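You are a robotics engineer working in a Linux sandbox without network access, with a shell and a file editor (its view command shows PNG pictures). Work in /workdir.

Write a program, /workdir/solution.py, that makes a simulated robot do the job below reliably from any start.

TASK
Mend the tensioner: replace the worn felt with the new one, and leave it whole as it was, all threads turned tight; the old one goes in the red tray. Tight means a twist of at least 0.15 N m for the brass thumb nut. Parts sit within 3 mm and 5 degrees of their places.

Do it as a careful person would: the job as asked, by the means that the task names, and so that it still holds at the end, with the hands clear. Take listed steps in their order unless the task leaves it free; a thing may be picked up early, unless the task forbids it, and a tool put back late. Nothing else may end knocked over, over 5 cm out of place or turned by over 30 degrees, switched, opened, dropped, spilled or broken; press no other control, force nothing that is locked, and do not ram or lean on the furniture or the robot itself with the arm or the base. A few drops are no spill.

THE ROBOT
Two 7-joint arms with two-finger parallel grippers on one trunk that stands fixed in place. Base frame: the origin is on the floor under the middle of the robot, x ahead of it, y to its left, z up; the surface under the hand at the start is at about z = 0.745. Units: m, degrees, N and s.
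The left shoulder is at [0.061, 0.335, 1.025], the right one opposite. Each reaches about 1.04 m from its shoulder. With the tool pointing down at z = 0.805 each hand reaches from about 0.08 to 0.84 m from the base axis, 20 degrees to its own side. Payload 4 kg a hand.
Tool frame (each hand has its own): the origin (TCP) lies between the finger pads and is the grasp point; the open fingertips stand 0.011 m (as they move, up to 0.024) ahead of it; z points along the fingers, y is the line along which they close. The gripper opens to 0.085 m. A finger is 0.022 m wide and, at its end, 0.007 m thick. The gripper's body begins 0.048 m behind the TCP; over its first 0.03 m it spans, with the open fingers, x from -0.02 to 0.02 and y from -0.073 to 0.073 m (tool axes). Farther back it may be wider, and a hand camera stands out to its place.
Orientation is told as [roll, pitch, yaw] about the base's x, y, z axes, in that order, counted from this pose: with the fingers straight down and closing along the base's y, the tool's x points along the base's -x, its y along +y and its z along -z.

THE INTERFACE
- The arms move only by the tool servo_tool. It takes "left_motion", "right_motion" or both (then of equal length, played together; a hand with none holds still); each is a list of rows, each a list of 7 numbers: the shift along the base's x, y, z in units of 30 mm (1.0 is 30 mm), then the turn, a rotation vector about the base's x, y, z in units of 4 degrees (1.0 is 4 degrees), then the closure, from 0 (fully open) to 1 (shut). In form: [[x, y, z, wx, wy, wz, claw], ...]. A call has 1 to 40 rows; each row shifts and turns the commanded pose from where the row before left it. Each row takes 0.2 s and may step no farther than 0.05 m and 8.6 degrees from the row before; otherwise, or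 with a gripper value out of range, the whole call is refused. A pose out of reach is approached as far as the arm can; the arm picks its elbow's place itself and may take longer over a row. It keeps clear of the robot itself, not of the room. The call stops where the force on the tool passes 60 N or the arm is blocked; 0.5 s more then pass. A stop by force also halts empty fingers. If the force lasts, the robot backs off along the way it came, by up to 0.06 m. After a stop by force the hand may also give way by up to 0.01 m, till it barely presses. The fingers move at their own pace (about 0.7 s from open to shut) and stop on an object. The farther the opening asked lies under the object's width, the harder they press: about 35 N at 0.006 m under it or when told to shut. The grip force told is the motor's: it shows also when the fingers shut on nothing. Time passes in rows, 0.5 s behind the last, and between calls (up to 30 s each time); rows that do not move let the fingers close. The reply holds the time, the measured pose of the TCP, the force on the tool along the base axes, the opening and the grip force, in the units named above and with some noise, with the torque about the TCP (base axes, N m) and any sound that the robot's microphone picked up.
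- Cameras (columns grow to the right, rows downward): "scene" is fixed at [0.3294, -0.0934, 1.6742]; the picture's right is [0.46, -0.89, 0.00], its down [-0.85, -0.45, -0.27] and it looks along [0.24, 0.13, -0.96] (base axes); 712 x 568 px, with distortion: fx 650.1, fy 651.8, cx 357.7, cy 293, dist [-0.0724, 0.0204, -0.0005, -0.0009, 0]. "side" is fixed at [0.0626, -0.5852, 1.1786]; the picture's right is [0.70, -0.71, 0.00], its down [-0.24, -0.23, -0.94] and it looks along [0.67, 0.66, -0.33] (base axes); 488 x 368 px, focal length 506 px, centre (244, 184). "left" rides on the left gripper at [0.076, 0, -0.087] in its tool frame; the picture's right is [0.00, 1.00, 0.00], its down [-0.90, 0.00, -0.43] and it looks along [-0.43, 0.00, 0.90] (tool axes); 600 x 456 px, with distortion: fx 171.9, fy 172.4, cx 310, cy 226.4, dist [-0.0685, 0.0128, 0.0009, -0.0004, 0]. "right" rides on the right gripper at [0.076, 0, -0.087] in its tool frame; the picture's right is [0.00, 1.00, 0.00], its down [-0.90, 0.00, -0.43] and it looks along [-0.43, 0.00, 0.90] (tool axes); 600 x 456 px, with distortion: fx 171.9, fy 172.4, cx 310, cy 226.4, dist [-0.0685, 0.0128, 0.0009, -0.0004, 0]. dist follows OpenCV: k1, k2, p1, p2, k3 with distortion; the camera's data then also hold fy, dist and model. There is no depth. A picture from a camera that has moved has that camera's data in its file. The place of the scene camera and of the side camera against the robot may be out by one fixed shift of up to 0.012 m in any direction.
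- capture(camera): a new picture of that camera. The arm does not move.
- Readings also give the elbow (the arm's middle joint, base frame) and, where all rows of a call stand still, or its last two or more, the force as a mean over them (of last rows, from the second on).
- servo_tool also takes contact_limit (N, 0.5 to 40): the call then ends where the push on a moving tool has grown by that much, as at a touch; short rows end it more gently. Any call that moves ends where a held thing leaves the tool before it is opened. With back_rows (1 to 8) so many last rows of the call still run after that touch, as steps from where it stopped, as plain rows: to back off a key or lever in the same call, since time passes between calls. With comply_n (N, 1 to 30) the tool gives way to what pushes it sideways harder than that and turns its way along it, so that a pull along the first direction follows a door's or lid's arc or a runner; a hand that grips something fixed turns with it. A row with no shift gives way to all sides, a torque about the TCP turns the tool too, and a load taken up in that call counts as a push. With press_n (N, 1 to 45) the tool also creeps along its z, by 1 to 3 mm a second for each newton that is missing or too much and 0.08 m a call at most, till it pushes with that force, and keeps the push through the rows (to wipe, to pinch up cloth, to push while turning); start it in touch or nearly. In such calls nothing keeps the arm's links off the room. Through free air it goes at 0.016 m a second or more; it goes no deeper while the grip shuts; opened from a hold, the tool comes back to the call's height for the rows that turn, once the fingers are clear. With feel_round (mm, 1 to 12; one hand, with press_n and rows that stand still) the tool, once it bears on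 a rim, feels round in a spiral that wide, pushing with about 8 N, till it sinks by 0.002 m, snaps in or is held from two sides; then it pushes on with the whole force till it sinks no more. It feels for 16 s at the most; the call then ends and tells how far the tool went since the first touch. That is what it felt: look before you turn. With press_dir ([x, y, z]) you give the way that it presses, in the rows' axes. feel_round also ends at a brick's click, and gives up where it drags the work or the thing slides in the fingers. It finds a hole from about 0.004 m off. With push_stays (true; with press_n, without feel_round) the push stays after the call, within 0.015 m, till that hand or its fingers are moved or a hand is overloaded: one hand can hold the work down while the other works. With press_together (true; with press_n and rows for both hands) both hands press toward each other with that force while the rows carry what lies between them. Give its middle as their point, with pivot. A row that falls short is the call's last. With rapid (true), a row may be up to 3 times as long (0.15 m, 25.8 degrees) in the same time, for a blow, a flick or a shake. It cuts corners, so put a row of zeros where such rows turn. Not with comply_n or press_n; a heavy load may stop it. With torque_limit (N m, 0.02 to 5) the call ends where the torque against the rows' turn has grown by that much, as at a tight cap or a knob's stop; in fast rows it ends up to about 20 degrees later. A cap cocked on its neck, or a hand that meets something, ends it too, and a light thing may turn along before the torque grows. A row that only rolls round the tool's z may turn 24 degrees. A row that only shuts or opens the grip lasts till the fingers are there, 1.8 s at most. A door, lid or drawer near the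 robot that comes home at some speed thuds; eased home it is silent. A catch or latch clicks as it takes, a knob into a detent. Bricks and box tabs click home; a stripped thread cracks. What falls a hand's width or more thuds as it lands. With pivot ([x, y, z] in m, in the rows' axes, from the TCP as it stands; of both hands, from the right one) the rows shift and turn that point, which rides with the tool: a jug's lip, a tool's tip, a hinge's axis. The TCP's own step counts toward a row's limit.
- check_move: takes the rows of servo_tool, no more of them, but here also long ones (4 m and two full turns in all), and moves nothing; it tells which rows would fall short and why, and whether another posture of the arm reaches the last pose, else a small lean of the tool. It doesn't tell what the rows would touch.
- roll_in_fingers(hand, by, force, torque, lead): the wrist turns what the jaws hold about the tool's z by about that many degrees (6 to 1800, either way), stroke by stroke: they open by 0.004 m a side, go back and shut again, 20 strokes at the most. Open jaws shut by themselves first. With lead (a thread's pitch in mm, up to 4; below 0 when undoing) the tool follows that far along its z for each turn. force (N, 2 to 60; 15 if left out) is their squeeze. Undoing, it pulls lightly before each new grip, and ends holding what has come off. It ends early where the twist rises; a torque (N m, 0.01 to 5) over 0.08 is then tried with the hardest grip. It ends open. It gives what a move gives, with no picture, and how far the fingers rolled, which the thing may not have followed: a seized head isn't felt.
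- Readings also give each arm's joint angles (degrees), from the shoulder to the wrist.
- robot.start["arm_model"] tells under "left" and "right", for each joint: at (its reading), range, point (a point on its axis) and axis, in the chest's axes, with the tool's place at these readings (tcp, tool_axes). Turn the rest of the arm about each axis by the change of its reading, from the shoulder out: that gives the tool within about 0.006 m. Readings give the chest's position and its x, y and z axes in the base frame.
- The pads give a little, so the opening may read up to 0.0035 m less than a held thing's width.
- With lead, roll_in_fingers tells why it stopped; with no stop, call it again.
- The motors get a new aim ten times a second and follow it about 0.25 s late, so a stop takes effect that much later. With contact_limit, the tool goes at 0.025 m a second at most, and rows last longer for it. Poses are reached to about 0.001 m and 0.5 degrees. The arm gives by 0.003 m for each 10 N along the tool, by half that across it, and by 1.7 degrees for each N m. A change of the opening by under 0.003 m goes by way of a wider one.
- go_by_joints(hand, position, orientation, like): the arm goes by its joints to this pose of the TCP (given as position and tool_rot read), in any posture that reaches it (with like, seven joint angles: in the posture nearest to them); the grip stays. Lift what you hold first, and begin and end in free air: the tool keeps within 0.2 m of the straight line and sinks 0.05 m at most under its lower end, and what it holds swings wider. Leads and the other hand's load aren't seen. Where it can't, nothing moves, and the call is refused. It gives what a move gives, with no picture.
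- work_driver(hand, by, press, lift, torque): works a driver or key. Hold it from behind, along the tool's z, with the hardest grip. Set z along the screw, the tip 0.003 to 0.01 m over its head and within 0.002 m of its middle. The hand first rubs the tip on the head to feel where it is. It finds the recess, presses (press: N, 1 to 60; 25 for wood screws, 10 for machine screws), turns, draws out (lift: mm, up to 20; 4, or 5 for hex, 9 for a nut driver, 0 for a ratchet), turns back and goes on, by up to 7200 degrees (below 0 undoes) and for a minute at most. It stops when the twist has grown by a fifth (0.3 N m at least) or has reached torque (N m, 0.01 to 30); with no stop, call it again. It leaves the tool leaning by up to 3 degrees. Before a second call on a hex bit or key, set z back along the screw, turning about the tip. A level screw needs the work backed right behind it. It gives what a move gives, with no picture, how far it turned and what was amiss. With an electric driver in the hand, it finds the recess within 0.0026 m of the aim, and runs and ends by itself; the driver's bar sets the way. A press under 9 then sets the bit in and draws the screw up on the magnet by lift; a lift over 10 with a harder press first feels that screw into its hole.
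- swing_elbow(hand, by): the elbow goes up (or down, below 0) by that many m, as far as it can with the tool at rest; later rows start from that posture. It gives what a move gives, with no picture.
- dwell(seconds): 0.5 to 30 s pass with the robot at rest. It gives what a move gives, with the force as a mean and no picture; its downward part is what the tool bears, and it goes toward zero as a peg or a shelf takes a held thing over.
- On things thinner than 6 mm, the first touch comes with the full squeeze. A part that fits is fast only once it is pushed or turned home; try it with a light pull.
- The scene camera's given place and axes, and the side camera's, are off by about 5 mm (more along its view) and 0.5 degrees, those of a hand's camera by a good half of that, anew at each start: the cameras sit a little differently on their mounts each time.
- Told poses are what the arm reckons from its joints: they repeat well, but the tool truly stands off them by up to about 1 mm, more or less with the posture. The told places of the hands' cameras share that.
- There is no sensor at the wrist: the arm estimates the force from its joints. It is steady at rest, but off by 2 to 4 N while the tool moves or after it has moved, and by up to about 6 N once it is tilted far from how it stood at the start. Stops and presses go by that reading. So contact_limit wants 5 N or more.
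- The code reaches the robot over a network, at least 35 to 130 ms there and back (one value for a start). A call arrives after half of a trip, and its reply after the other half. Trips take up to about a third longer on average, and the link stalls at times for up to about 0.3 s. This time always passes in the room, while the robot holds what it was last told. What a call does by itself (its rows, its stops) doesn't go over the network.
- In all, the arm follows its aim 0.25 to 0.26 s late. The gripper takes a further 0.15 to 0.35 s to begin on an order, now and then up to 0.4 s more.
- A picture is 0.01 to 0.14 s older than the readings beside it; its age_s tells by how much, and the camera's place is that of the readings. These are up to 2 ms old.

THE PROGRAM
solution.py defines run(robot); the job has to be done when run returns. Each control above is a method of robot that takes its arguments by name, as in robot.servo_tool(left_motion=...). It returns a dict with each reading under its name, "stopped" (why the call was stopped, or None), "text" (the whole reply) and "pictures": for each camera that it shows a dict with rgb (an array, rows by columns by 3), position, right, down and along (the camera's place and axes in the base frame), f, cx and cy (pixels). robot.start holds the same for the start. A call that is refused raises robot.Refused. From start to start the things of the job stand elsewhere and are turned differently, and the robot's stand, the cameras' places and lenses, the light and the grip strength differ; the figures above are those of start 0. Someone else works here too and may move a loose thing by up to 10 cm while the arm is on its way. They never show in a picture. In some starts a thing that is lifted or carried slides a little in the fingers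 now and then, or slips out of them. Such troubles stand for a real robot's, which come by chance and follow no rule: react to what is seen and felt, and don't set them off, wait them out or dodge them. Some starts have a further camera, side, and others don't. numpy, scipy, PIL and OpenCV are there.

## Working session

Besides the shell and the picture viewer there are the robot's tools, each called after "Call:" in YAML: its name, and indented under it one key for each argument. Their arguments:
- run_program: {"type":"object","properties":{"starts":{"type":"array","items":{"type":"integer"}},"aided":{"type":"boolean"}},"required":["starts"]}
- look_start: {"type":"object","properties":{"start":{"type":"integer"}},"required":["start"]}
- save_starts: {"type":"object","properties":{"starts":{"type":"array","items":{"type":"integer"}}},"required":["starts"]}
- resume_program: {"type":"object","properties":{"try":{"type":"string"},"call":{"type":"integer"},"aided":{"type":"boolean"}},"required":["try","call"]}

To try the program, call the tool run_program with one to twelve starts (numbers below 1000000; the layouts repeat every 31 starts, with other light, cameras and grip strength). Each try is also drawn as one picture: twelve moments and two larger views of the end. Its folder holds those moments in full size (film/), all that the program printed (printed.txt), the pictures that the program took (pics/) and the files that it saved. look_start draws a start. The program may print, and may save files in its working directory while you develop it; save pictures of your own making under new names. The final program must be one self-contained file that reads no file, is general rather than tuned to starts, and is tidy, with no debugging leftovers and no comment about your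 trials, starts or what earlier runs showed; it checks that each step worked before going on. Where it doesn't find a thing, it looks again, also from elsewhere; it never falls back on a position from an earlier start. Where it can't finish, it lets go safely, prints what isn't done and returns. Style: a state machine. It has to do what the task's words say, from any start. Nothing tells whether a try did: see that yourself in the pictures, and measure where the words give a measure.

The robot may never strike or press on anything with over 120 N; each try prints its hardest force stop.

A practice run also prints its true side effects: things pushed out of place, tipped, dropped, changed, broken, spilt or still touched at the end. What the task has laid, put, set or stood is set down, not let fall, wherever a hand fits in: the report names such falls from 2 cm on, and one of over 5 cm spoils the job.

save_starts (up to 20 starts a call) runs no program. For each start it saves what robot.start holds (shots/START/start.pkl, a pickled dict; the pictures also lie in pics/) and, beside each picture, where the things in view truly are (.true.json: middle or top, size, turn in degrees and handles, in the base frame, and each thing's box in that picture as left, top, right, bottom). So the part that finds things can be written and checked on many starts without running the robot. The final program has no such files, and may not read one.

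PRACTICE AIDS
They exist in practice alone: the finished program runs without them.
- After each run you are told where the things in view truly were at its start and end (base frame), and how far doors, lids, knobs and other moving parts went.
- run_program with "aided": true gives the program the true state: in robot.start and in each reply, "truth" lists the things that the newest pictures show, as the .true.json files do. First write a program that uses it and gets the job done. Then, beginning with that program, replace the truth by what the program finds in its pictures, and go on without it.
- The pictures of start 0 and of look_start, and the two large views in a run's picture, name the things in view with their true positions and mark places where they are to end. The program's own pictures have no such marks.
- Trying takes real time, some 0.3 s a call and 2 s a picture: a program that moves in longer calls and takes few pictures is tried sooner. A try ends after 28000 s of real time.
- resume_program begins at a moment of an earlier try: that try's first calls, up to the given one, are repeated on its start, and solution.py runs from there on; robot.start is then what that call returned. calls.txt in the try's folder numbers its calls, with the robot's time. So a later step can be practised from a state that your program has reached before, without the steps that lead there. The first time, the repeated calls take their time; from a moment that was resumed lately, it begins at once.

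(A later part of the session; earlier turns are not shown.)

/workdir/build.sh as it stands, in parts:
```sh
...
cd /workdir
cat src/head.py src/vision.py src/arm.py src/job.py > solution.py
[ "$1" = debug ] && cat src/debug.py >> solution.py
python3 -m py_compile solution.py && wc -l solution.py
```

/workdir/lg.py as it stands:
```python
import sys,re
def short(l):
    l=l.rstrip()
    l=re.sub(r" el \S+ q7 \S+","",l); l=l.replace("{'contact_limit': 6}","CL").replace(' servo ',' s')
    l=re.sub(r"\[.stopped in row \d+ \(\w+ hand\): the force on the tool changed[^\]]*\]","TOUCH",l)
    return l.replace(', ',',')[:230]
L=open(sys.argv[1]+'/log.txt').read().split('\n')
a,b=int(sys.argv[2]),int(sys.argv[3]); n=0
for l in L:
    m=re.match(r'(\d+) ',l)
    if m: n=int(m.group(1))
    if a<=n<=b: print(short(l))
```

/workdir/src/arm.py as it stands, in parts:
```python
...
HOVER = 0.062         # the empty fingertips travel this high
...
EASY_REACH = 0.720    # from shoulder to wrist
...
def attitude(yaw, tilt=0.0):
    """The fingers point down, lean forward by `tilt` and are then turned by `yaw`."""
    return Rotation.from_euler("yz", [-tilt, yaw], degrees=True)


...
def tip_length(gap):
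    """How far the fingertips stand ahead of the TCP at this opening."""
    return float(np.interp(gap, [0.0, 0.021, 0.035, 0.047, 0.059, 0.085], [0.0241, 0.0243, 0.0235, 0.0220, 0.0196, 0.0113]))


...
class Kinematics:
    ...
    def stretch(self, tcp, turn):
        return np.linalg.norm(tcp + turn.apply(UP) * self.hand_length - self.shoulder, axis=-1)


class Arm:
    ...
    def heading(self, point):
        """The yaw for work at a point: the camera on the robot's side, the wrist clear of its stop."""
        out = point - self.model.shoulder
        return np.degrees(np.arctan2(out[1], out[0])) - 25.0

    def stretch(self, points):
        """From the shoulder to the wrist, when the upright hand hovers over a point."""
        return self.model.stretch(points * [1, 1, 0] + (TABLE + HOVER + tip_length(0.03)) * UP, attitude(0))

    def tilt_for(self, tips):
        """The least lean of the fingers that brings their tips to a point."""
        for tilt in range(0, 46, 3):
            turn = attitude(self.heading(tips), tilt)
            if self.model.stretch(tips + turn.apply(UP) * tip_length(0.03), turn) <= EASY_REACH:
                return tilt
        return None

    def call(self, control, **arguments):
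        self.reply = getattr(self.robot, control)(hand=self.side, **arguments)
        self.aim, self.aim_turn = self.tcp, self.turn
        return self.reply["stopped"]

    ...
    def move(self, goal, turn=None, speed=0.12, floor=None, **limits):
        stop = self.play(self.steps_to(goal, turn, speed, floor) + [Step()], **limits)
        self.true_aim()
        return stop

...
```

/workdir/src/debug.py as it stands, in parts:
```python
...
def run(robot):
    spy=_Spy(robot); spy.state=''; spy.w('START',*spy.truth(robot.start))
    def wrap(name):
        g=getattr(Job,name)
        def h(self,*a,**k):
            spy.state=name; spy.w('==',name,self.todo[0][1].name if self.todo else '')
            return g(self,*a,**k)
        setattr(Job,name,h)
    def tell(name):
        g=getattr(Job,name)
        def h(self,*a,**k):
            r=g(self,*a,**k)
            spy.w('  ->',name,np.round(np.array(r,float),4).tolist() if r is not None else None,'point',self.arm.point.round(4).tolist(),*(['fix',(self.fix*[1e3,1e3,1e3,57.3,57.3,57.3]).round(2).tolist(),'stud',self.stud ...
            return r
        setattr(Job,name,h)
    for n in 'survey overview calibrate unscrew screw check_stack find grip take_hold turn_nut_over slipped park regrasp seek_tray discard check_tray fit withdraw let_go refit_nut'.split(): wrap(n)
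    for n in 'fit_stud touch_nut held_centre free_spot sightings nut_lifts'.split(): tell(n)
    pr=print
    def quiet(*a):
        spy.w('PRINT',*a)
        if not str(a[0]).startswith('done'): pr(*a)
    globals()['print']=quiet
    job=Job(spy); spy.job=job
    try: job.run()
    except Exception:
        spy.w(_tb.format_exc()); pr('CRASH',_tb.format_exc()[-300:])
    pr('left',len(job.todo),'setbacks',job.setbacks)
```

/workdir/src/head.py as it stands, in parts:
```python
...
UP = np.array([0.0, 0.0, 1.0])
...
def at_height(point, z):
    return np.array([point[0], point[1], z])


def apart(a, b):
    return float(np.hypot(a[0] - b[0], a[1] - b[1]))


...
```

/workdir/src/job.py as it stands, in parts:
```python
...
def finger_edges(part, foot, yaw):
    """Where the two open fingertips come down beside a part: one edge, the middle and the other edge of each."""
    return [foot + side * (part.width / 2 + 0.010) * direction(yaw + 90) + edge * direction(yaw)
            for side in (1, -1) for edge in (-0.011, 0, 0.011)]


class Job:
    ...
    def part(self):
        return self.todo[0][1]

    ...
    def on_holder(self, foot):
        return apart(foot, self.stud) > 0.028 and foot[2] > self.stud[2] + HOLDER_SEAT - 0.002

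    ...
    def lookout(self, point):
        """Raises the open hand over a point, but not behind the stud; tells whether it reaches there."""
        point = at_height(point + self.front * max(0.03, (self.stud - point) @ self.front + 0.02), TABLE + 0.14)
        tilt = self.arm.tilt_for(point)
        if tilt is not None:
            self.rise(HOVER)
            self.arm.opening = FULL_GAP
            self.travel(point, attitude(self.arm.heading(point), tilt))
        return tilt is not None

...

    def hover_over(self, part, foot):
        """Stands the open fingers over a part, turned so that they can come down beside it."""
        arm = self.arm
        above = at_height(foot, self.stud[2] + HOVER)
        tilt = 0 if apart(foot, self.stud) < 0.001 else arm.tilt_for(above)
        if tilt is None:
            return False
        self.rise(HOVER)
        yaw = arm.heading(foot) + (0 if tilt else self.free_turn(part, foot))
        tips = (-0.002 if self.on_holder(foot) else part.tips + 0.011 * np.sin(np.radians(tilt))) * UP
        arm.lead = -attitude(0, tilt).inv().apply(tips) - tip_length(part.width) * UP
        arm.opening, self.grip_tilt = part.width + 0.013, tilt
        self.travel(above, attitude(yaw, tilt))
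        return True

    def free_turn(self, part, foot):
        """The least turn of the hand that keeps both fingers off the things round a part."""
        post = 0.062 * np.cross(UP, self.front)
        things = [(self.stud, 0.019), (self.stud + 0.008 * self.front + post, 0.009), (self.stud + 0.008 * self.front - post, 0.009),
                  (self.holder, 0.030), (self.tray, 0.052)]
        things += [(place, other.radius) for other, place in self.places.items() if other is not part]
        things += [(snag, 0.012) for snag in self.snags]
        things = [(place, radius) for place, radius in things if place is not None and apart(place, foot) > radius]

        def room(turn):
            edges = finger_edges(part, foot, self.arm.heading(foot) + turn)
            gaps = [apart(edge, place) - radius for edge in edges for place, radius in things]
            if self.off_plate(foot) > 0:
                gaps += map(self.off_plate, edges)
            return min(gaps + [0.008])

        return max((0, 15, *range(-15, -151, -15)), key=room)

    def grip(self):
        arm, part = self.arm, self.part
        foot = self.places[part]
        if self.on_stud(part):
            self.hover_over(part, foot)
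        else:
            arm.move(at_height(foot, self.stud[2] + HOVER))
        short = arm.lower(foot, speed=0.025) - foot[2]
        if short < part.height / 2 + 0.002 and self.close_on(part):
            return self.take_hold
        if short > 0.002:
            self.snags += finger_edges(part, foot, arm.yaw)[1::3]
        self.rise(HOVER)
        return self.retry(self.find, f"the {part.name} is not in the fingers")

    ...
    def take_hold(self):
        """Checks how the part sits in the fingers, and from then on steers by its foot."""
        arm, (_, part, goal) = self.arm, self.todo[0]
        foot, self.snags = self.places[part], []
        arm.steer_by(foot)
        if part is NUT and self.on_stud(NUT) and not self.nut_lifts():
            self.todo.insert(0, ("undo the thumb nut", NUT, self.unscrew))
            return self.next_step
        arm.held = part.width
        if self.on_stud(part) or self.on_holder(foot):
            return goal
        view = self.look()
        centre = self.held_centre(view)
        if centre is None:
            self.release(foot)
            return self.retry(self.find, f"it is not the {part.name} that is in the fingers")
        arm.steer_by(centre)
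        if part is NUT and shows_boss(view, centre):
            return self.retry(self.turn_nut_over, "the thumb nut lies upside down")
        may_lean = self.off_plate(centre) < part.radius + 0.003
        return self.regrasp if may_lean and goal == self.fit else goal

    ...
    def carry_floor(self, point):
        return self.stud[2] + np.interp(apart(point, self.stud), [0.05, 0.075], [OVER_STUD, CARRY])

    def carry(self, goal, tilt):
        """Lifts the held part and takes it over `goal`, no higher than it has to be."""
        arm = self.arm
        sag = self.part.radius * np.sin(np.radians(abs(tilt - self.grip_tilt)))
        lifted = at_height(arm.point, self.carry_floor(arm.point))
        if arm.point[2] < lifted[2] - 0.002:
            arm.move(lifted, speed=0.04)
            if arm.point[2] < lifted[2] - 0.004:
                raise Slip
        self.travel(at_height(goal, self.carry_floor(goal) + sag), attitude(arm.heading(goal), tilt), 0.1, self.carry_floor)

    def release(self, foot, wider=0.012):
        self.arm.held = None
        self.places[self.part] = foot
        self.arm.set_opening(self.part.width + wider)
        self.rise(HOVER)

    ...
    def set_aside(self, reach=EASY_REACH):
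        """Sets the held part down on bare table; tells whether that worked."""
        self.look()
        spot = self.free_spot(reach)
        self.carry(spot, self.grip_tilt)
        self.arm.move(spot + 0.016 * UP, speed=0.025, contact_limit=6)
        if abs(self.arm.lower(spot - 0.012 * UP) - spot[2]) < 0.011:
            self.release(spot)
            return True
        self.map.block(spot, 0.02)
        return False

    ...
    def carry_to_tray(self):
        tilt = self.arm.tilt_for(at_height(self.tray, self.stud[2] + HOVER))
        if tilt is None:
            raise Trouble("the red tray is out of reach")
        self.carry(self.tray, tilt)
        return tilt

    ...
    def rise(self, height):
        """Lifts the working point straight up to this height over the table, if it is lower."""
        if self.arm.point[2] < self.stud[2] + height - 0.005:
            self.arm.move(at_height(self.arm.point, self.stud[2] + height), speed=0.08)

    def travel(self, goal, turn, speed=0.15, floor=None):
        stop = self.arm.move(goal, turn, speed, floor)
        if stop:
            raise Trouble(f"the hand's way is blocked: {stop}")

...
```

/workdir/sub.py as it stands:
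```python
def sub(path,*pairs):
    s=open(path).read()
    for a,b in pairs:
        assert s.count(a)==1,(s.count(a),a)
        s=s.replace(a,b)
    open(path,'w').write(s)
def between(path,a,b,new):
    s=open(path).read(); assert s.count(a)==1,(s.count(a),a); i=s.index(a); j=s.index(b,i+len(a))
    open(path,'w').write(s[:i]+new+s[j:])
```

Call:
run_program:
  starts: [62,65,66,68,70,74,87,88,90,99,105,121]
  aided: true

```text
start 62: the program ran to its end; ended at 528 s after 265 calls; force stops 0; side effects: none; picture: runs/020_start62/film.png
truly, at the start (base frame, m): new felt middle [0.614, 0.238, 0.766], turned -72.0 degrees; sprung pressure disc middle [0.67, 0.01, 0.772], turned -90.0 degrees; brass thumb nut middle [0.67, 0.01, 0.786], turned -90.0 degrees; worn felt middle [0.67, 0.01, 0.762], turned -90.0 degrees; scrap dish top [0.62, -0.22, 0.749], turned -90.0 degrees; coil turns tester middle [0.615, -0.442, 0.802], turned 0.0 degrees; tester power slider middle [0.565, -0.52, 0.783], slid to 0.0 (shut 0.0, open 0.018); red tray middle [0.62, -0.22, 0.755], turned -90.0 degrees; felt holder middle [0.614, 0.238, 0.759], turned -72.0 degrees; blue test button middle [0.639, -0.52, 0.776], slid to -0.0 (shut 0.0, open 0.003); tensioner leaflet middle [0.841, 0.012, 0.878], turned -87.0 degrees
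truly, at the end (base frame, m): new felt middle [0.67, 0.01, 0.762], turned -90.0 degrees; sprung pressure disc middle [0.67, 0.011, 0.772], turned -91.0 degrees; brass thumb nut middle [0.67, 0.01, 0.786], turned -9.0 degrees; worn felt middle [0.619, -0.212, 0.752], turned -148.0 degrees; scrap dish top [0.619, -0.221, 0.749], turned -90.0 degrees; tensioner leaflet middle [0.841, 0.012, 0.878], turned -87.0 degrees; felt holder middle [0.614, 0.238, 0.759], turned -72.0 degrees; red tray middle [0.619, -0.221, 0.755], turned -90.0 degrees; tester power slider middle [0.565, -0.52, 0.783], slid to 0.0 (shut 0.0, open 0.018); coil turns tester middle [0.615, -0.442, 0.802], turned 0.0 degrees; blue test button middle [0.639, -0.52, 0.776], slid to -0.0 (shut 0.0, open 0.003)
truly, parts that move: tester power slider slides from 0 (shut) to 18 (open) mm: 0 at the start, 0 to 0 on the way, 0 at the end; blue test button slides from 0 (shut) to 3 (open) mm: -0 at the start, -0 to -0 on the way, -0 at the end
the worn felt slipped out; trying again
the worn felt is not in the fingers; trying again
the worn felt is not in the fingers; trying again
left 0 setbacks 3

start 65: the program ran to its end; ended at 362 s after 205 calls; force stops 0; side effects: none; picture: runs/020_start65/film.png
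truly, at the start (base frame, m): new felt middle [0.698, 0.235, 0.766], turned -61.0 degrees; sprung pressure disc middle [0.72, 0.06, 0.772], turned -90.0 degrees; brass thumb nut middle [0.72, 0.06, 0.786], turned -90.0 degrees; worn felt middle [0.72, 0.06, 0.762], turned -90.0 degrees; scrap dish top [0.67, -0.17, 0.749], turned -90.0 degrees; red tray middle [0.67, -0.17, 0.755], turned -90.0 degrees; felt holder middle [0.698, 0.235, 0.759], turned -61.0 degrees; coil turns tester middle [0.665, -0.393, 0.802], turned 0.0 degrees
truly, at the end (base frame, m): new felt middle [0.698, 0.235, 0.766], turned -61.0 degrees; sprung pressure disc middle [0.632, 0.134, 0.753], turned -87.0 degrees; brass thumb nut middle [0.631, 0.059, 0.751], turned 25.0 degrees; worn felt middle [0.714, 0.025, 0.753], turned 37.0 degrees; scrap dish top [0.67, -0.17, 0.749], turned -90.0 degrees; red tray middle [0.67, -0.17, 0.755], turned -90.0 degrees; felt holder middle [0.698, 0.235, 0.759], turned -61.0 degrees; tensioner leaflet middle [0.91, 0.05, 0.878], turned -97.0 degrees; tester power slider middle [0.615, -0.47, 0.783], slid to 0.0 (shut 0.0, open 0.018); coil turns tester middle [0.665, -0.393, 0.802], turned 0.0 degrees
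truly, parts that move: tester power slider slides from 0 (shut) to 18 (open) mm: 0 at the start, 0 to 0 on the way, 0 at the end
the worn felt slipped out; trying again
the worn felt is not in the fingers; trying again
the worn felt is not in the fingers; trying again
the worn felt is not in the fingers; trying again
the worn felt is not in the fingers; trying again
the worn felt is not in the fingers; trying again
the worn felt is not in the fingers; trying again
the worn felt is not in the fingers; trying again
the worn felt is not in the fingers; trying again
the worn felt is not in the fingers; trying again
the worn felt is not in the fingers; trying again
the worn felt is not in the fingers; trying again
the worn felt is not in the fingers; trying again
the worn felt is not in the fingers; trying again
Stopped: the worn felt is not in the fingers. Not done: put the worn felt in the tray; fit the new felt; fit the pressure disc; put the thumb nut on; turn the thumb nut tight.
left 5 setbacks 15

start 66: the program ran to its end; ended at 416 s after 233 calls; force stops 0; side effects: none; picture: runs/020_start66/film.png
truly, at the start (base frame, m): new felt middle [0.673, 0.411, 0.766], turned -103.0 degrees; sprung pressure disc middle [0.62, 0.16, 0.772], turned -90.0 degrees; brass thumb nut middle [0.62, 0.16, 0.786], turned -90.0 degrees; worn felt middle [0.62, 0.16, 0.762], turned -90.0 degrees; scrap dish top [0.57, -0.07, 0.749], turned -90.0 degrees; red tray middle [0.57, -0.07, 0.755], turned -90.0 degrees; felt holder middle [0.673, 0.411, 0.759], turned -103.0 degrees; coil turns tester middle [0.565, -0.292, 0.802], turned 0.0 degrees
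truly, at the end (base frame, m): new felt middle [0.621, 0.16, 0.762], turned -128.0 degrees; sprung pressure disc middle [0.62, 0.16, 0.772], turned -89.0 degrees; brass thumb nut middle [0.62, 0.16, 0.786], turned -114.0 degrees; worn felt middle [0.57, -0.068, 0.752], turned -110.0 degrees; scrap dish top [0.57, -0.07, 0.749], turned -90.0 degrees; red tray middle [0.57, -0.07, 0.755], turned -90.0 degrees; tensioner leaflet middle [0.842, 0.135, 0.878], turned -85.0 degrees; felt holder middle [0.674, 0.411, 0.759], turned -103.0 degrees; tester power slider middle [0.515, -0.37, 0.783], slid to 0.0 (shut 0.0, open 0.018); coil turns tester middle [0.565, -0.292, 0.802], turned 0.0 degrees; blue test button middle [0.589, -0.37, 0.776], slid to -0.0 (shut 0.0, open 0.003)
truly, parts that move: tester power slider slides from 0 (shut) to 18 (open) mm: 0 at the start, 0 to 0 on the way, 0 at the end; blue test button slides from 0 (shut) to 3 (open) mm: -0 at the start, -0 to -0 on the way, -0 at the end
the pressure disc slipped out; trying again
left 0 setbacks 1

start 68: the program ran to its end; ended at 461 s after 244 calls; force stops 0; side effects: none; picture: runs/020_start68/film.png
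truly, at the start (base frame, m): new felt middle [0.784, -0.015, 0.766], turned -103.0 degrees; sprung pressure disc middle [0.693, -0.254, 0.772], turned -135.0 degrees; brass thumb nut middle [0.693, -0.254, 0.786], turned -135.0 degrees; worn felt middle [0.693, -0.254, 0.762], turned -135.0 degrees; scrap dish top [0.706, -0.106, 0.749], turned 120.0 degrees; coil turns tester middle [0.334, -0.536, 0.802], turned -45.0 degrees; tester power slider middle [0.244, -0.555, 0.783], slid to 0.0 (shut 0.0, open 0.018); blue test button middle [0.296, -0.607, 0.776], slid to -0.0 (shut 0.0, open 0.003); tensioner leaflet middle [0.872, -0.323, 0.878], turned -134.0 degrees
truly, at the end (base frame, m): new felt middle [0.693, -0.255, 0.762], turned -123.0 degrees; sprung pressure disc middle [0.692, -0.254, 0.772], turned -135.0 degrees; brass thumb nut middle [0.693, -0.254, 0.786], turned -154.0 degrees; worn felt middle [0.705, -0.105, 0.752], turned -122.0 degrees; scrap dish top [0.707, -0.105, 0.749], turned 120.0 degrees; red tray middle [0.707, -0.105, 0.755], turned 120.0 degrees; felt holder middle [0.784, -0.015, 0.759], turned -103.0 degrees; tensioner leaflet middle [0.872, -0.323, 0.878], turned -134.0 degrees
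truly, parts that move: tester power slider slides from 0 (shut) to 18 (open) mm: 0 at the start, 0 to 0 on the way, 0 at the end; blue test button slides from 0 (shut) to 3 (open) mm: -0 at the start, -0 to -0 on the way, -0 at the end
the new felt has shifted in the fingers; trying again
left 0 setbacks 1

start 70: the program ran to its end; ended at 467 s after 251 calls; force stops 0; side effects: none; picture: runs/020_start70/film.png
truly, at the start (base frame, m): new felt middle [0.691, 0.188, 0.766], turned -86.0 degrees; sprung pressure disc middle [0.67, 0.01, 0.772], turned -90.0 degrees; brass thumb nut middle [0.67, 0.01, 0.786], turned -90.0 degrees; worn felt middle [0.67, 0.01, 0.762], turned -90.0 degrees; scrap dish top [0.62, -0.22, 0.749], turned -90.0 degrees; coil turns tester middle [0.615, -0.442, 0.802], turned 0.0 degrees; tester power slider middle [0.565, -0.52, 0.783], slid to 0.0 (shut 0.0, open 0.018); red tray middle [0.62, -0.22, 0.755], turned -90.0 degrees; blue test button middle [0.639, -0.52, 0.776], slid to -0.0 (shut 0.0, open 0.003); felt holder middle [0.691, 0.188, 0.759], turned -86.0 degrees
truly, at the end (base frame, m): new felt middle [0.67, 0.011, 0.762], turned -100.0 degrees; sprung pressure disc middle [0.67, 0.011, 0.772], turned -98.0 degrees; brass thumb nut middle [0.67, 0.01, 0.786], turned -11.0 degrees; worn felt middle [0.621, -0.216, 0.752], turned -109.0 degrees; scrap dish top [0.62, -0.22, 0.749], turned -90.0 degrees; felt holder middle [0.691, 0.188, 0.759], turned -86.0 degrees; red tray middle [0.62, -0.22, 0.755], turned -90.0 degrees; tensioner leaflet middle [0.872, 0.024, 0.878], turned -100.0 degrees; tester power slider middle [0.565, -0.52, 0.783], slid to 0.0 (shut 0.0, open 0.018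); coil turns tester middle [0.615, -0.442, 0.802], turned 0.0 degrees; blue test button middle [0.639, -0.52, 0.776], slid to -0.0 (shut 0.0, open 0.003)
truly, parts that move: tester power slider slides from 0 (shut) to 18 (open) mm: 0 at the start, 0 to 0 on the way, 0 at the end; blue test button slides from 0 (shut) to 3 (open) mm: -0 at the start, -0 to -0 on the way, -0 at the end
the pressure disc is not in the fingers; trying again
the pressure disc slipped out; trying again
left 0 setbacks 2

start 74: the program ran to its end; ended at 452 s after 238 calls; force stops 0; side effects: none; picture: runs/020_start74/film.png
truly, at the start (base frame, m): new felt middle [0.583, 0.422, 0.766], turned -99.0 degrees; sprung pressure disc middle [0.67, 0.16, 0.772], turned -90.0 degrees; brass thumb nut middle [0.67, 0.16, 0.786], turned -90.0 degrees; worn felt middle [0.67, 0.16, 0.762], turned -90.0 degrees; scrap dish top [0.571, 0.222, 0.749], turned -91.0 degrees; felt holder middle [0.583, 0.422, 0.759], turned -99.0 degrees; red tray middle [0.571, 0.222, 0.755], turned -91.0 degrees; coil turns tester middle [0.615, -0.293, 0.802], turned 0.0 degrees
truly, at the end (base frame, m): new felt middle [0.67, 0.159, 0.762], turned -112.0 degrees; sprung pressure disc middle [0.67, 0.16, 0.772], turned -86.0 degrees; brass thumb nut middle [0.67, 0.16, 0.786], turned -119.0 degrees; worn felt middle [0.568, 0.223, 0.752], turned -84.0 degrees; scrap dish top [0.569, 0.222, 0.749], turned -93.0 degrees; red tray middle [0.569, 0.222, 0.755], turned -93.0 degrees; tensioner leaflet middle [0.862, 0.132, 0.878], turned -78.0 degrees; felt holder middle [0.583, 0.422, 0.759], turned -99.0 degrees; tester power slider middle [0.565, -0.37, 0.783], slid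 to 0.0 (shut 0.0, open 0.018); coil turns tester middle [0.615, -0.293, 0.802], turned 0.0 degrees; blue test button middle [0.639, -0.37, 0.776], slid to -0.0 (shut 0.0, open 0.003)
truly, parts that move: tester power slider slides from 0 (shut) to 18 (open) mm: 0 at the start, 0 to 0 on the way, 0 at the end; blue test button slides from 0 (shut) to 3 (open) mm: -0 at the start, -0 to -0 on the way, -0 at the end
the thumb nut slipped out; trying again
left 0 setbacks 1

start 87: the program ran to its end; ended at 531 s after 241 calls; force stops 0; side effects: none; picture: runs/020_start87/film.png
truly, at the start (base frame, m): new felt middle [0.74, 0.271, 0.766], turned -112.0 degrees; sprung pressure disc middle [0.72, 0.06, 0.772], turned -90.0 degrees; brass thumb nut middle [0.72, 0.06, 0.786], turned -90.0 degrees; scrap dish top [0.623, 0.047, 0.749], turned 107.0 degrees; red tray middle [0.623, 0.047, 0.755], turned 107.0 degrees; felt holder middle [0.74, 0.271, 0.759], turned -112.0 degrees; coil turns tester middle [0.665, -0.392, 0.802], turned 0.0 degrees
truly, at the end (base frame, m): new felt middle [0.72, 0.061, 0.762], turned -130.0 degrees; sprung pressure disc middle [0.72, 0.06, 0.772], turned -91.0 degrees; brass thumb nut middle [0.72, 0.06, 0.786], turned -1.0 degrees; worn felt middle [0.622, 0.049, 0.752], turned -95.0 degrees; scrap dish top [0.623, 0.047, 0.749], turned 107.0 degrees; red tray middle [0.623, 0.047, 0.755], turned 107.0 degrees; felt holder middle [0.74, 0.27, 0.759], turned -112.0 degrees; tensioner leaflet middle [0.951, 0.143, 0.878], turned -94.0 degrees; tester power slider middle [0.615, -0.47, 0.783], slid to 0.0 (shut 0.0, open 0.018); coil turns tester middle [0.665, -0.392, 0.802], turned 0.0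 degrees
truly, parts that move: tester power slider slides from 0 (shut) to 18 (open) mm: 0 at the start, 0 to 0 on the way, 0 at the end
left 0 setbacks 0

start 88: the program ran to its end; ended at 480 s after 235 calls; force stops 0; side effects: none; picture: runs/020_start88/film.png
truly, at the start (base frame, m): new felt middle [0.577, 0.249, 0.766], turned -65.0 degrees; sprung pressure disc middle [0.67, 0.01, 0.772], turned -90.0 degrees; brass thumb nut middle [0.67, 0.01, 0.786], turned -90.0 degrees; worn felt middle [0.67, 0.01, 0.762], turned -90.0 degrees; scrap dish top [0.571, 0.111, 0.749], turned 41.0 degrees; coil turns tester middle [0.615, -0.442, 0.802], turned 0.0 degrees; tester power slider middle [0.565, -0.52, 0.783], slid to 0.0 (shut 0.0, open 0.018); blue test button middle [0.639, -0.52, 0.776], slid to -0.0 (shut 0.0, open 0.003); felt holder middle [0.577, 0.249, 0.759], turned -65.0 degrees; red tray middle [0.571, 0.111, 0.755], turned 41.0 degrees
truly, at the end (base frame, m): new felt middle [0.67, 0.01, 0.762], turned -83.0 degrees; sprung pressure disc middle [0.67, 0.01, 0.772], turned -95.0 degrees; brass thumb nut middle [0.67, 0.01, 0.786], turned -9.0 degrees; worn felt middle [0.57, 0.113, 0.752], turned -86.0 degrees; scrap dish top [0.572, 0.111, 0.749], turned 41.0 degrees; red tray middle [0.572, 0.111, 0.755], turned 41.0 degrees; tensioner leaflet middle [0.849, 0.03, 0.878], turned -98.0 degrees; felt holder middle [0.577, 0.249, 0.759], turned -65.0 degrees; tester power slider middle [0.565, -0.52, 0.783], slid to 0.0 (shut 0.0, open 0.018); coil turns tester middle [0.615, -0.442, 0.802], turned 0.0 degrees; blue test button middle [0.639, -0.52, 0.776], slid to -0.0 (shut 0.0, open 0.003)
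truly, parts that move: tester power slider slides from 0 (shut) to 18 (open) mm: 0 at the start, 0 to 0 on the way, 0 at the end; blue test button slides from 0 (shut) to 3 (open) mm: -0 at the start, -0 to -0 on the way, -0 at the end
left 0 setbacks 0

start 90: the program ran to its end; ended at 432 s after 226 calls; force stops 0; side effects: none; picture: runs/020_start90/film.png
truly, at the start (base frame, m): new felt middle [0.826, -0.034, 0.766], turned -124.0 degrees; sprung pressure disc middle [0.693, -0.254, 0.772], turned -135.0 degrees; brass thumb nut middle [0.693, -0.254, 0.786], turned -135.0 degrees; worn felt middle [0.693, -0.254, 0.762], turned -135.0 degrees; scrap dish top [0.72, -0.117, 0.749], turned -7.0 degrees; coil turns tester middle [0.334, -0.536, 0.802], turned -45.0 degrees; tensioner leaflet middle [0.83, -0.383, 0.878], turned -144.0 degrees; blue test button middle [0.296, -0.607, 0.776], slid to -0.0 (shut 0.0, open 0.003); red tray middle [0.72, -0.117, 0.755], turned -7.0 degrees; tester power slider middle [0.244, -0.555, 0.783], slid to 0.0 (shut 0.0, open 0.018)
truly, at the end (base frame, m): new felt middle [0.693, -0.254, 0.762], turned -138.0 degrees; sprung pressure disc middle [0.693, -0.254, 0.772], turned -134.0 degrees; brass thumb nut middle [0.693, -0.254, 0.786], turned -152.0 degrees; worn felt middle [0.72, -0.115, 0.752], turned -124.0 degrees; scrap dish top [0.721, -0.116, 0.749], turned -7.0 degrees; red tray middle [0.721, -0.116, 0.755], turned -7.0 degrees; tensioner leaflet middle [0.83, -0.383, 0.878], turned -144.0 degrees; felt holder middle [0.826, -0.034, 0.759], turned -124.0 degrees; coil turns tester middle [0.334, -0.536, 0.802], turned -45.0 degrees
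truly, parts that move: blue test button slides from 0 (shut) to 3 (open) mm: -0 at the start, -0 to -0 on the way, -0 at the end; tester power slider slides from 0 (shut) to 18 (open) mm: 0 at the start, 0 to 0 on the way, 0 at the end
left 0 setbacks 0

start 99: the program ran to its end; ended at 468 s after 230 calls; force stops 0; side effects: none; picture: runs/020_start99/film.png
truly, at the start (base frame, m): new felt middle [0.784, -0.015, 0.766], turned -103.0 degrees; sprung pressure disc middle [0.693, -0.254, 0.772], turned -135.0 degrees; brass thumb nut middle [0.693, -0.254, 0.786], turned -135.0 degrees; worn felt middle [0.693, -0.254, 0.762], turned -135.0 degrees; scrap dish top [0.706, -0.106, 0.749], turned 120.0 degrees; coil turns tester middle [0.334, -0.536, 0.802], turned -45.0 degrees; tester power slider middle [0.244, -0.555, 0.783], slid to 0.0 (shut 0.0, open 0.018); blue test button middle [0.296, -0.607, 0.776], slid to -0.0 (shut 0.0, open 0.003)
truly, at the end (base frame, m): new felt middle [0.693, -0.255, 0.762], turned -120.0 degrees; sprung pressure disc middle [0.693, -0.254, 0.772], turned -135.0 degrees; brass thumb nut middle [0.693, -0.254, 0.786], turned -154.0 degrees; worn felt middle [0.704, -0.105, 0.752], turned -121.0 degrees; scrap dish top [0.706, -0.106, 0.749], turned 120.0 degrees; red tray middle [0.706, -0.106, 0.755], turned 120.0 degrees; tensioner leaflet middle [0.872, -0.323, 0.878], turned -134.0 degrees; felt holder middle [0.784, -0.015, 0.759], turned -103.0 degrees; coil turns tester middle [0.334, -0.536, 0.802], turned -45.0 degrees
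truly, parts that move: tester power slider slides from 0 (shut) to 18 (open) mm: 0 at the start, 0 to 0 on the way, 0 at the end; blue test button slides from 0 (shut) to 3 (open) mm: -0 at the start, -0 to -0 on the way, -0 at the end
left 0 setbacks 0

start 105: the program ran to its end; ended at 456 s after 236 calls; force stops 0; side effects: none; picture: runs/020_start105/film.png
truly, at the start (base frame, m): new felt middle [0.583, 0.422, 0.766], turned -99.0 degrees; sprung pressure disc middle [0.67, 0.16, 0.772], turned -90.0 degrees; brass thumb nut middle [0.67, 0.16, 0.786], turned -90.0 degrees; worn felt middle [0.67, 0.16, 0.762], turned -90.0 degrees; scrap dish top [0.571, 0.222, 0.749], turned -91.0 degrees; coil turns tester middle [0.615, -0.293, 0.802], turned 0.0 degrees; felt holder middle [0.583, 0.422, 0.759], turned -99.0 degrees; red tray middle [0.571, 0.222, 0.755], turned -91.0 degrees; tester power slider middle [0.565, -0.37, 0.783], slid to 0.0 (shut 0.0, open 0.018); blue test button middle [0.639, -0.37, 0.776], slid to -0.0 (shut 0.0, open 0.003)
truly, at the end (base frame, m): new felt middle [0.67, 0.159, 0.762], turned -110.0 degrees; sprung pressure disc middle [0.67, 0.16, 0.772], turned -88.0 degrees; brass thumb nut middle [0.67, 0.16, 0.786], turned -115.0 degrees; worn felt middle [0.571, 0.224, 0.752], turned -84.0 degrees; scrap dish top [0.571, 0.222, 0.749], turned -91.0 degrees; red tray middle [0.571, 0.222, 0.755], turned -91.0 degrees; tensioner leaflet middle [0.862, 0.132, 0.878], turned -78.0 degrees; felt holder middle [0.583, 0.422, 0.759], turned -99.0 degrees; tester power slider middle [0.565, -0.37, 0.783], slid to 0.0 (shut 0.0, open 0.018); coil turns tester middle [0.615, -0.293, 0.802],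 turned 0.0 degrees; blue test button middle [0.639, -0.37, 0.776], slid to -0.0 (shut 0.0, open 0.003)
truly, parts that move: tester power slider slides from 0 (shut) to 18 (open) mm: 0 at the start, 0 to 0 on the way, 0 at the end; blue test button slides from 0 (shut) to 3 (open) mm: -0 at the start, -0 to -0 on the way, -0 at the end
left 0 setbacks 0

start 121: the program ran to its end; ended at 425 s after 225 calls; force stops 0; side effects: none; picture: runs/020_start121/film.png
truly, at the start (base frame, m): new felt middle [0.826, -0.034, 0.766], turned -124.0 degrees; sprung pressure disc middle [0.693, -0.254, 0.772], turned -135.0 degrees; brass thumb nut middle [0.693, -0.254, 0.786], turned -135.0 degrees; worn felt middle [0.693, -0.254, 0.762], turned -135.0 degrees; scrap dish top [0.72, -0.117, 0.749], turned -7.0 degrees; coil turns tester middle [0.334, -0.536, 0.802], turned -45.0 degrees; tester power slider middle [0.244, -0.555, 0.783], slid to 0.0 (shut 0.0, open 0.018)
truly, at the end (base frame, m): new felt middle [0.692, -0.254, 0.762], turned -139.0 degrees; sprung pressure disc middle [0.693, -0.254, 0.772], turned -135.0 degrees; brass thumb nut middle [0.693, -0.254, 0.786], turned -159.0 degrees; worn felt middle [0.72, -0.119, 0.752], turned -123.0 degrees; scrap dish top [0.72, -0.117, 0.749], turned -7.0 degrees; red tray middle [0.72, -0.117, 0.755], turned -7.0 degrees; tensioner leaflet middle [0.83, -0.383, 0.878], turned -144.0 degrees; felt holder middle [0.826, -0.034, 0.759], turned -124.0 degrees
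truly, parts that move: tester power slider slides from 0 (shut) to 18 (open) mm: 0 at the start, 0 to 0 on the way, 0 at the end
left 0 setbacks 0
```

```bash
cd /workdir; python3 slides.py runs/020_* | cut -c1-200; for r in 65 62; do n=$(grep "left the tool" runs/020_start$r/log.txt | head -1 | cut -d' ' -f1); python3 lg.py runs/020_start$r $n $((n+27)) | grep -v "^==\|CAP" | cut -c1-170; done
```

```text
020_start105 154 fit nut SLIDE [ 0.4  0.3 -4.2] tilt 0 tcp [0.6703, 0.1604, 0.8148]
020_start105 156 fit nut SLIDE [-2.3  0.   3.7] tilt 0 tcp [0.6723, 0.1589, 0.8111]
020_start62 113 discard worn JUMP worn [0.67  0.01  0.802] -> [ 0.655 -0.043  0.765] t 54 SLIP tcp [0.6331, -0.1292, 0.8137]
020_start62 134 grip worn JUMP worn [ 0.655 -0.043  0.765] -> [ 0.621 -0.022  0.751] t 10  tcp [0.6579, -0.0488, 0.7742]
020_start65 113 discard worn JUMP worn [0.72  0.06  0.801] -> [0.714 0.025 0.753] t 180 SLIP tcp [0.7062, 0.009, 0.82]
020_start70 137 grip disc JUMP disc [0.58  0.084 0.753] -> [0.638 0.132 0.753] t 0  tcp [0.5807, 0.084, 0.7739]
020_start70 149 fit disc SLIP [0.638 0.131 0.753] -> [0.631 0.127 0.753] t 0 tcp [0.6378, 0.131, 0.8097]
020_start74 87 park nut JUMP nut [0.669 0.16  0.805] -> [0.623 0.18  0.752] t 6 SLIP tcp [0.5768, 0.1201, 0.8076]
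020_start88 94 park nut SLIDE [ 0.2 -0.9 -1.6] tilt 0 tcp [0.5814, 0.0041, 0.7728]
113 236.6 s14  p [0.7062,0.009,0.82] r [-0.8,-4.0,-51.7] F [-0.4,-0.4,-0.9] g 0.0244 0.1 ['stopped in row 5 (left hand): the held thing left the tool; the commanded pose 
114 237.6 s1  p [0.707,0.0117,0.8201] r [-0.6,-3.8,-51.6] F [-0.4,0.9,-0.7] g 0.0468 0.1
115 238.6 s2  p [0.7077,0.014,0.8318] r [-0.6,-3.8,-51.6] F [0.4,2.2,-1.1] g 0.0468 0.1
  -> sightings [[0.7167,0.0244,0.7489]] point [0.7087,0.0124,0.8068]
PRINT the worn felt slipped out; trying again
117 240.0 s2  p [0.7158,0.0286,0.8329] r [0.2,-5.9,-49.9] F [-0.4,1.4,-1.2] g 0.0468 0.1
  -> sightings [[0.7157,0.0244,0.7489]] point [0.7174,0.0268,0.8073]
119 241.3 s2  p [0.7127,0.0276,0.8321] r [0.2,-5.8,-50.0] F [-0.2,1.3,-0.7] g 0.0468 0.1
120 244.4 s13 CL p [0.7132,0.0273,0.7854] r [0.2,-5.9,-50.0] F [-1.9,1.7,1.4] g 0.0468 0.4 TOUCH
121 245.6 s4 CL p [0.7129,0.0275,0.7844] r [0.1,-5.7,-50.0] F [-1.3,1.6,0.5] g 0.0468 0.0 TOUCH
122 246.8 s3 CL p [0.7128,0.0274,0.7843] r [0.2,-5.8,-50.0] F [-1.9,0.6,-1.3] g 0.0468 0.8 TOUCH
123 248.4 s5  p [0.7132,0.0281,0.8323] r [0.2,-5.8,-49.9] F [0.3,0.5,-0.6] g 0.0468 0.0
PRINT the worn felt is not in the fingers; trying again
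124 249.5 s2  p [0.7133,0.0263,0.8317] r [0.1,-3.0,-50.3] F [0.2,0.8,0.4] g 0.0468 0.0
  -> sightings [[0.7164,0.0247,0.7489]] point [0.7141,0.0254,0.8066]
126 250.8 s2  p [0.7133,0.0262,0.8317] r [0.1,-3.0,-50.3] F [0.6,0.9,-0.1] g 0.0468 0.1
127 254.0 s13 CL p [0.7129,0.0262,0.7809] r [0.1,-2.9,-50.4] F [-2.4,1.8,1.5] g 0.0468 0.0 TOUCH
128 255.2 s3 CL p [0.7133,0.027,0.7807] r [0.1,-2.9,-50.3] F [-2.2,1.3,0.7] g 0.0468 0.0 TOUCH
129 256.8 s5  p [0.7135,0.0267,0.8316] r [0.1,-3.0,-50.3] F [-0.8,1.4,-1.4] g 0.0468 0.1
PRINT the worn felt is not in the fingers; trying again
130 257.9 s2  p [0.7134,0.0265,0.8314] r [0.1,-3.0,-50.3] F [-1.1,1.7,-1.3] g 0.0468 0.1
  -> sightings [[0.7162,0.0249,0.7489]] point [0.7142,0.0256,0.8063]
132 259.1 s2  p [0.7134,0.0265,0.8314] r [0.1,-3.0,-50.3] F [-1.1,1.8,-1.4] g 0.0468 0.0
133 262.2 s13 CL p [0.7134,0.0272,0.7842] r [0.0,-2.9,-50.4] F [-1.6,0.8,-1.3] g 0.0468 0.0 TOUCH
134 263.4 s4 CL p [0.7132,0.0268,0.7838] r [0.1,-3.0,-50.4] F [-0.7,1.5,-1.7] g 0.0468 0.0 TOUCH
135 265.1 s5  p [0.7137,0.0268,0.8312] r [0.1,-3.0,-50.3] F [-0.7,0.6,-1.4] g 0.0468 0.1
PRINT the worn felt is not in the fingers; trying again
136 266.1 s2  p [0.7137,0.0267,0.8311] r [0.1,-3.0,-50.3] F [-0.8,0.8,-1.0] g 0.0468 0.1
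  -> sightings [[0.7163,0.024,0.7489]] point [0.7145,0.0258,0.806]
138 267.4 s2  p [0.7137,0.0269,0.8325] r [0.1,-3.0,-50.3] F [-0.8,0.9,-1.4] g 0.0468 0.2
139 270.4 s13 CL p [0.7134,0.0275,0.7845] r [0.1,-3.0,-50.4] F [-0.6,1.9,-0.4] g 0.0468 0.1 TOUCH
140 271.8 s4 CL p [0.713,0.0267,0.7808] r [0.1,-2.9,-50.3] F [-1.4,1.9,1.8] g 0.0468 0.0 TOUCH
113 235.1 s13  p [0.6331,-0.1292,0.8137] r [-0.7,-9.7,-63.2] F [-0.5,0.0,0.3] g 0.0256 0.0 ['stopped in row 9 (left hand): the held thing left the tool; the commanded pos
114 236.3 s1  p [0.6332,-0.1282,0.8145] r [-0.5,-9.6,-63.2] F [-0.4,-0.7,-0.6] g 0.0467 0.0
115 237.5 s3  p [0.6339,-0.1269,0.8324] r [-0.5,-9.7,-63.2] F [-0.9,-0.1,-1.5] g 0.0467 0.1
  -> sightings [] point [0.636,-0.131,0.8084]
PRINT the worn felt slipped out; trying again
117 239.7 s6  p [0.6701,0.011,0.8318] r [0.2,0.1,-53.2] F [-0.9,-0.6,-0.6] g 0.0467 0.0
118 242.5 s11 CL p [0.6698,0.0111,0.7837] r [0.2,0.2,-53.2] F [0.1,-0.2,0.1] g 0.0467 0.0
119 243.7 s1  p [0.6698,0.0111,0.7837] r [0.2,0.2,-53.2] F [0.3,-0.9,0.2] g 0.0256 0.1
120 244.9 s1  p [0.6698,0.0111,0.7837] r [0.2,0.2,-53.2] F [0.3,-0.7,-0.4] g 0.0467 0.0
121 246.3 s4  p [0.6704,0.0116,0.8313] r [0.2,0.2,-53.2] F [-0.4,-0.3,-0.1] g 0.0467 0.1
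PRINT the worn felt is not in the fingers; trying again
122 247.3 s2  p [0.6703,0.0101,0.8314] r [0.2,0.2,-53.2] F [-0.8,0.1,-0.9] g 0.0467 0.0
  -> sightings [] point [0.6703,0.0102,0.8068]
  -> sightings [] point [0.6703,0.0102,0.8068]
125 249.4 s4  p [0.6403,0.0105,0.9105] r [0.3,0.4,-54.3] F [-0.7,0.1,-0.2] g 0.0851 0.1
126 250.4 s2  p [0.6402,0.0105,0.9098] r [0.3,0.4,-54.3] F [-0.7,-0.1,0.0] g 0.0851 0.0
129 251.7 s2  p [0.6394,0.01,0.9089] r [0.3,0.4,-54.3] F [-0.3,-0.5,0.1] g 0.0851 0.0
  -> sightings [[0.659,-0.0478,0.7489]] point [0.6394,0.0102,0.8843]
130 253.8 s5  p [0.6587,-0.0479,0.8315] r [0.3,0.2,-57.7] F [-1.4,0.8,-0.2] g 0.0464 0.1
  -> sightings [[0.659,-0.0468,0.7489]] point [0.6588,-0.0478,0.8069]
132 255.1 s2  p [0.6579,-0.0484,0.8316] r [0.3,0.2,-57.7] F [-0.5,-0.3,-0.5] g 0.0464 0.1
133 258.3 s13 CL p [0.6579,-0.0489,0.7741] r [0.3,0.2,-57.7] F [-1.2,-0.1,0.8] g 0.0464 0.0
134 259.7 s1  p [0.6579,-0.0488,0.7742] r [0.3,0.2,-57.7] F [-1.3,-0.7,0.4] g 0.0253 0.1  worn [0.621,-0.022,0.751] t10
135 261.0 s1  p [0.6579,-0.0488,0.7742] r [0.3,0.2,-57.7] F [-0.8,-0.8,0.2] g 0.0464 0.0
136 262.6 s5  p [0.6583,-0.0484,0.8321] r [0.4,0.2,-57.7] F [-0.2,-0.5,-1.5] g 0.0464 0.2
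PRINT the worn felt is not in the fingers; trying again
137 263.6 s2  p [0.658,-0.0484,0.8315] r [0.3,0.2,-57.7] F [-0.5,-0.5,-0.8] g 0.0464 0.0
  -> sightings [[0.6209,-0.0217,0.7449]] point [0.6581,-0.0483,0.8069]
139 268.3 s19  p [0.6206,-0.0224,0.8315] r [0.2,0.3,-177.7] F [-0.5,-1.0,-0.7] g 0.0464 0.1
  -> sightings [[0.621,-0.0224,0.7449]] point [0.6207,-0.0225,0.8069]
```

```bash
cd /workdir; python3 - <<'E'
from sub import *
J='src/job.py'
between(J,"    def hover_over(self, part, foot):","    def grip(self):",'''    def hover_over(self, part, foot):
        """Stands the open fingers over a part, turned so that they can come down beside it."""
        arm = self.arm
        above = at_height(foot, self.stud[2] + HOVER)
        yaw, tilt = (arm.heading(foot), 0) if apart(foot, self.stud) < 0.001 else self.free_pose(part, foot)
        if tilt is None:
            return False
        self.rise(HOVER)
        tips = (-0.002 if self.on_holder(foot) else part.tips + 0.011 * np.sin(np.radians(abs(tilt)))) * UP
        arm.lead = -attitude(0, tilt).inv().apply(tips) - tip_length(part.width) * UP
        arm.opening, self.grip_tilt = part.width + 0.013, tilt
        self.travel(above, attitude(yaw, tilt))
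        return True

    def clearance(self, points, *ends):
        """How far some points keep from the things on the bench, but for those that stand at `ends`."""
        post = 0.062 * np.cross(UP, self.front)
        things = [(self.stud, 0.019), (self.stud + 0.008 * self.front + post, 0.009), (self.stud + 0.008 * self.front - post, 0.009),
                  (self.holder, 0.030), (self.tray, 0.052)]
        things += [(place, other.radius) for other, place in self.places.items() if other is not self.part]
        things += [(snag, 0.012) for snag in self.snags]
        return min(apart(point, place) - radius for place, radius in things for point in points
                   if place is not None and all(apart(place, end) > radius for end in ends))

    def free_pose(self, part, foot):
        """The yaw and lean that reach a part with both fingers clear of the things round it."""
        def merit(pose):
            yaw, tilt = pose
            if tilt is None:
                return -np.inf
            edges = finger_edges(part, foot, yaw)
            off_plate = min(map(self.off_plate, edges)) if self.off_plate(foot) > 0 else np.inf
            return min(self.clearance(edges, foot), off_plate, 0.008) - 0.0001 * abs(tilt) - 0.001 * (yaw != usual)

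        usual, above = self.arm.heading(foot), at_height(foot, self.stud[2] + HOVER)
        yaws = [usual + turn for turn in (0, 15, *range(-15, -151, -15))]
        return max(((yaw, self.arm.tilt_for(above, yaw)) for yaw in yaws), key=merit)

''')
between(J,"    def carry(self, goal, tilt):","    def release(self",'''    def way_to(self, goal):
        """The points by which the held part goes to `goal`: over bare table rather than over other things."""
        def merit(way):
            legs = list(zip([start] + way, way))
            passed = np.concatenate([np.linspace(*leg, 25) for leg in legs])
            return 3 * min(self.clearance(passed, start, goal), self.part.radius + 0.005) - sum(apart(*leg) for leg in legs)

        start, along = self.arm.point, np.cross(UP, self.front)
        detours = [[self.stud + ahead * self.front + aside * along, goal] for ahead in (0.035, 0.05) for aside in (-0.04, 0.04)]
        return max([[goal]] + detours, key=merit)

    def carry(self, goal, tilt):
        """Lifts the held part and takes it over `goal`, no higher than it has to be."""
        arm = self.arm
        sag = self.part.radius * np.sin(np.radians(abs(tilt - self.grip_tilt)))
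        lifted = at_height(arm.point, self.carry_floor(arm.point))
        if arm.point[2] < lifted[2] - 0.002:
            arm.move(lifted, speed=0.04)
            if arm.point[2] < lifted[2] - 0.004:
                raise Slip
        for point in self.way_to(goal):
            self.travel(at_height(point, self.carry_floor(point) + sag), attitude(arm.heading(point), tilt), 0.1, self.carry_floor)

''')
sub(J,("        self.carry(spot, self.grip_tilt)\n","        self.carry(spot, max(self.grip_tilt, 0))\n"),
("""        may_lean = self.off_plate(centre) < part.radius + 0.003
        return self.regrasp if may_lean and goal == self.fit else goal""",
"""        awkward = self.off_plate(centre) < part.radius + 0.003 or self.grip_tilt < 0
        return self.regrasp if awkward and goal == self.fit else goal"""),
("tilt = self.arm.tilt_for(point)\n","tilt = self.arm.tilt_for(point, self.arm.heading(point))\n"),
("self.arm.tilt_for(at_height(self.tray, self.stud[2] + HOVER))","self.arm.tilt_for(at_height(self.tray, self.stud[2] + HOVER), self.arm.heading(self.tray))"),
)
between('src/arm.py',"    def tilt_for(self, tips):","    def call(self",'''    def tilt_for(self, tips, yaw):
        """The least lean of the fingers that brings their tips to a point, or None."""
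        for tilt in sorted(range(-21, 46, 3), key=abs):
            turn = attitude(yaw, tilt)
            if self.model.stretch(tips + turn.apply(UP) * tip_length(0.03), turn) <= EASY_REACH:
                return tilt
        return None

''')
sub('src/debug.py',("free_spot sightings","free_spot free_pose way_to sightings"))
E
grep -n "tilt_for" src/job.py; python3 resume.py runs/020_start65 3 slipped 'self.places.update({NUT:np.array([0.631,0.059,0.745]),DISC:np.array([0.632,0.134,0.745])})'; sed -n 112,114p runs/020_start65/calls.txt
```

```text
318:        tilt = self.arm.tilt_for(point, self.arm.heading(point))
409:        return max(((yaw, self.arm.tilt_for(above, yaw)) for yaw in yaws), key=merit)
577:        tilt = self.arm.tilt_for(at_height(self.tray, self.stud[2] + HOVER), self.arm.heading(self.tray))
1241 solution.py
112 235.1 s servo_tool
113 236.6 s servo_tool
114 237.6 s servo_tool
```

Call:
resume_program:
  try: "020_start65"
  call: 113
  aided: true

```text
start 65: the program ran to its end; ended at 355 s after 89 calls; force stops 0; side effects: none; picture: runs/021_start65/film.png
truly, at the start (base frame, m): new felt middle [0.698, 0.235, 0.766], turned -61.0 degrees; sprung pressure disc middle [0.72, 0.06, 0.772], turned -90.0 degrees; brass thumb nut middle [0.72, 0.06, 0.786], turned -90.0 degrees; worn felt middle [0.72, 0.06, 0.762], turned -90.0 degrees; scrap dish top [0.67, -0.17, 0.749], turned -90.0 degrees; red tray middle [0.67, -0.17, 0.755], turned -90.0 degrees; felt holder middle [0.698, 0.235, 0.759], turned -61.0 degrees; coil turns tester middle [0.665, -0.393, 0.802], turned 0.0 degrees
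truly, at the end (base frame, m): new felt middle [0.704, 0.084, 0.758], turned -57.0 degrees; sprung pressure disc middle [0.632, 0.134, 0.753], turned -87.0 degrees; brass thumb nut middle [0.631, 0.059, 0.751], turned 25.0 degrees; worn felt middle [0.669, -0.165, 0.752], turned 32.0 degrees; scrap dish top [0.67, -0.17, 0.749], turned -90.0 degrees; felt holder middle [0.698, 0.235, 0.759], turned -61.0 degrees; red tray middle [0.67, -0.17, 0.755], turned -90.0 degrees; tensioner leaflet middle [0.91, 0.05, 0.878], turned -97.0 degrees; tester power slider middle [0.615, -0.47, 0.783], slid to 0.0 (shut 0.0, open 0.018); coil turns tester middle [0.665, -0.393, 0.802], turned 0.0 degrees
truly, parts that move: tester power slider slides from 0 (shut) to 18 (open) mm: 0 at the start, 0 to 0 on the way, 0 at the end; blue test button slides from 0 (shut) to 3 (open) mm: -0 at the start, -0 to -0 on the way, -0 at the end
the worn felt slipped out; trying again
the worn felt slipped out; trying again
the new felt slipped out; trying again
the new felt is not in the fingers; trying again
Stopped: the new felt is not to be found. Not done: fit the new felt; fit the pressure disc; put the thumb nut on; turn the thumb nut tight.
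left 4 setbacks 4
```

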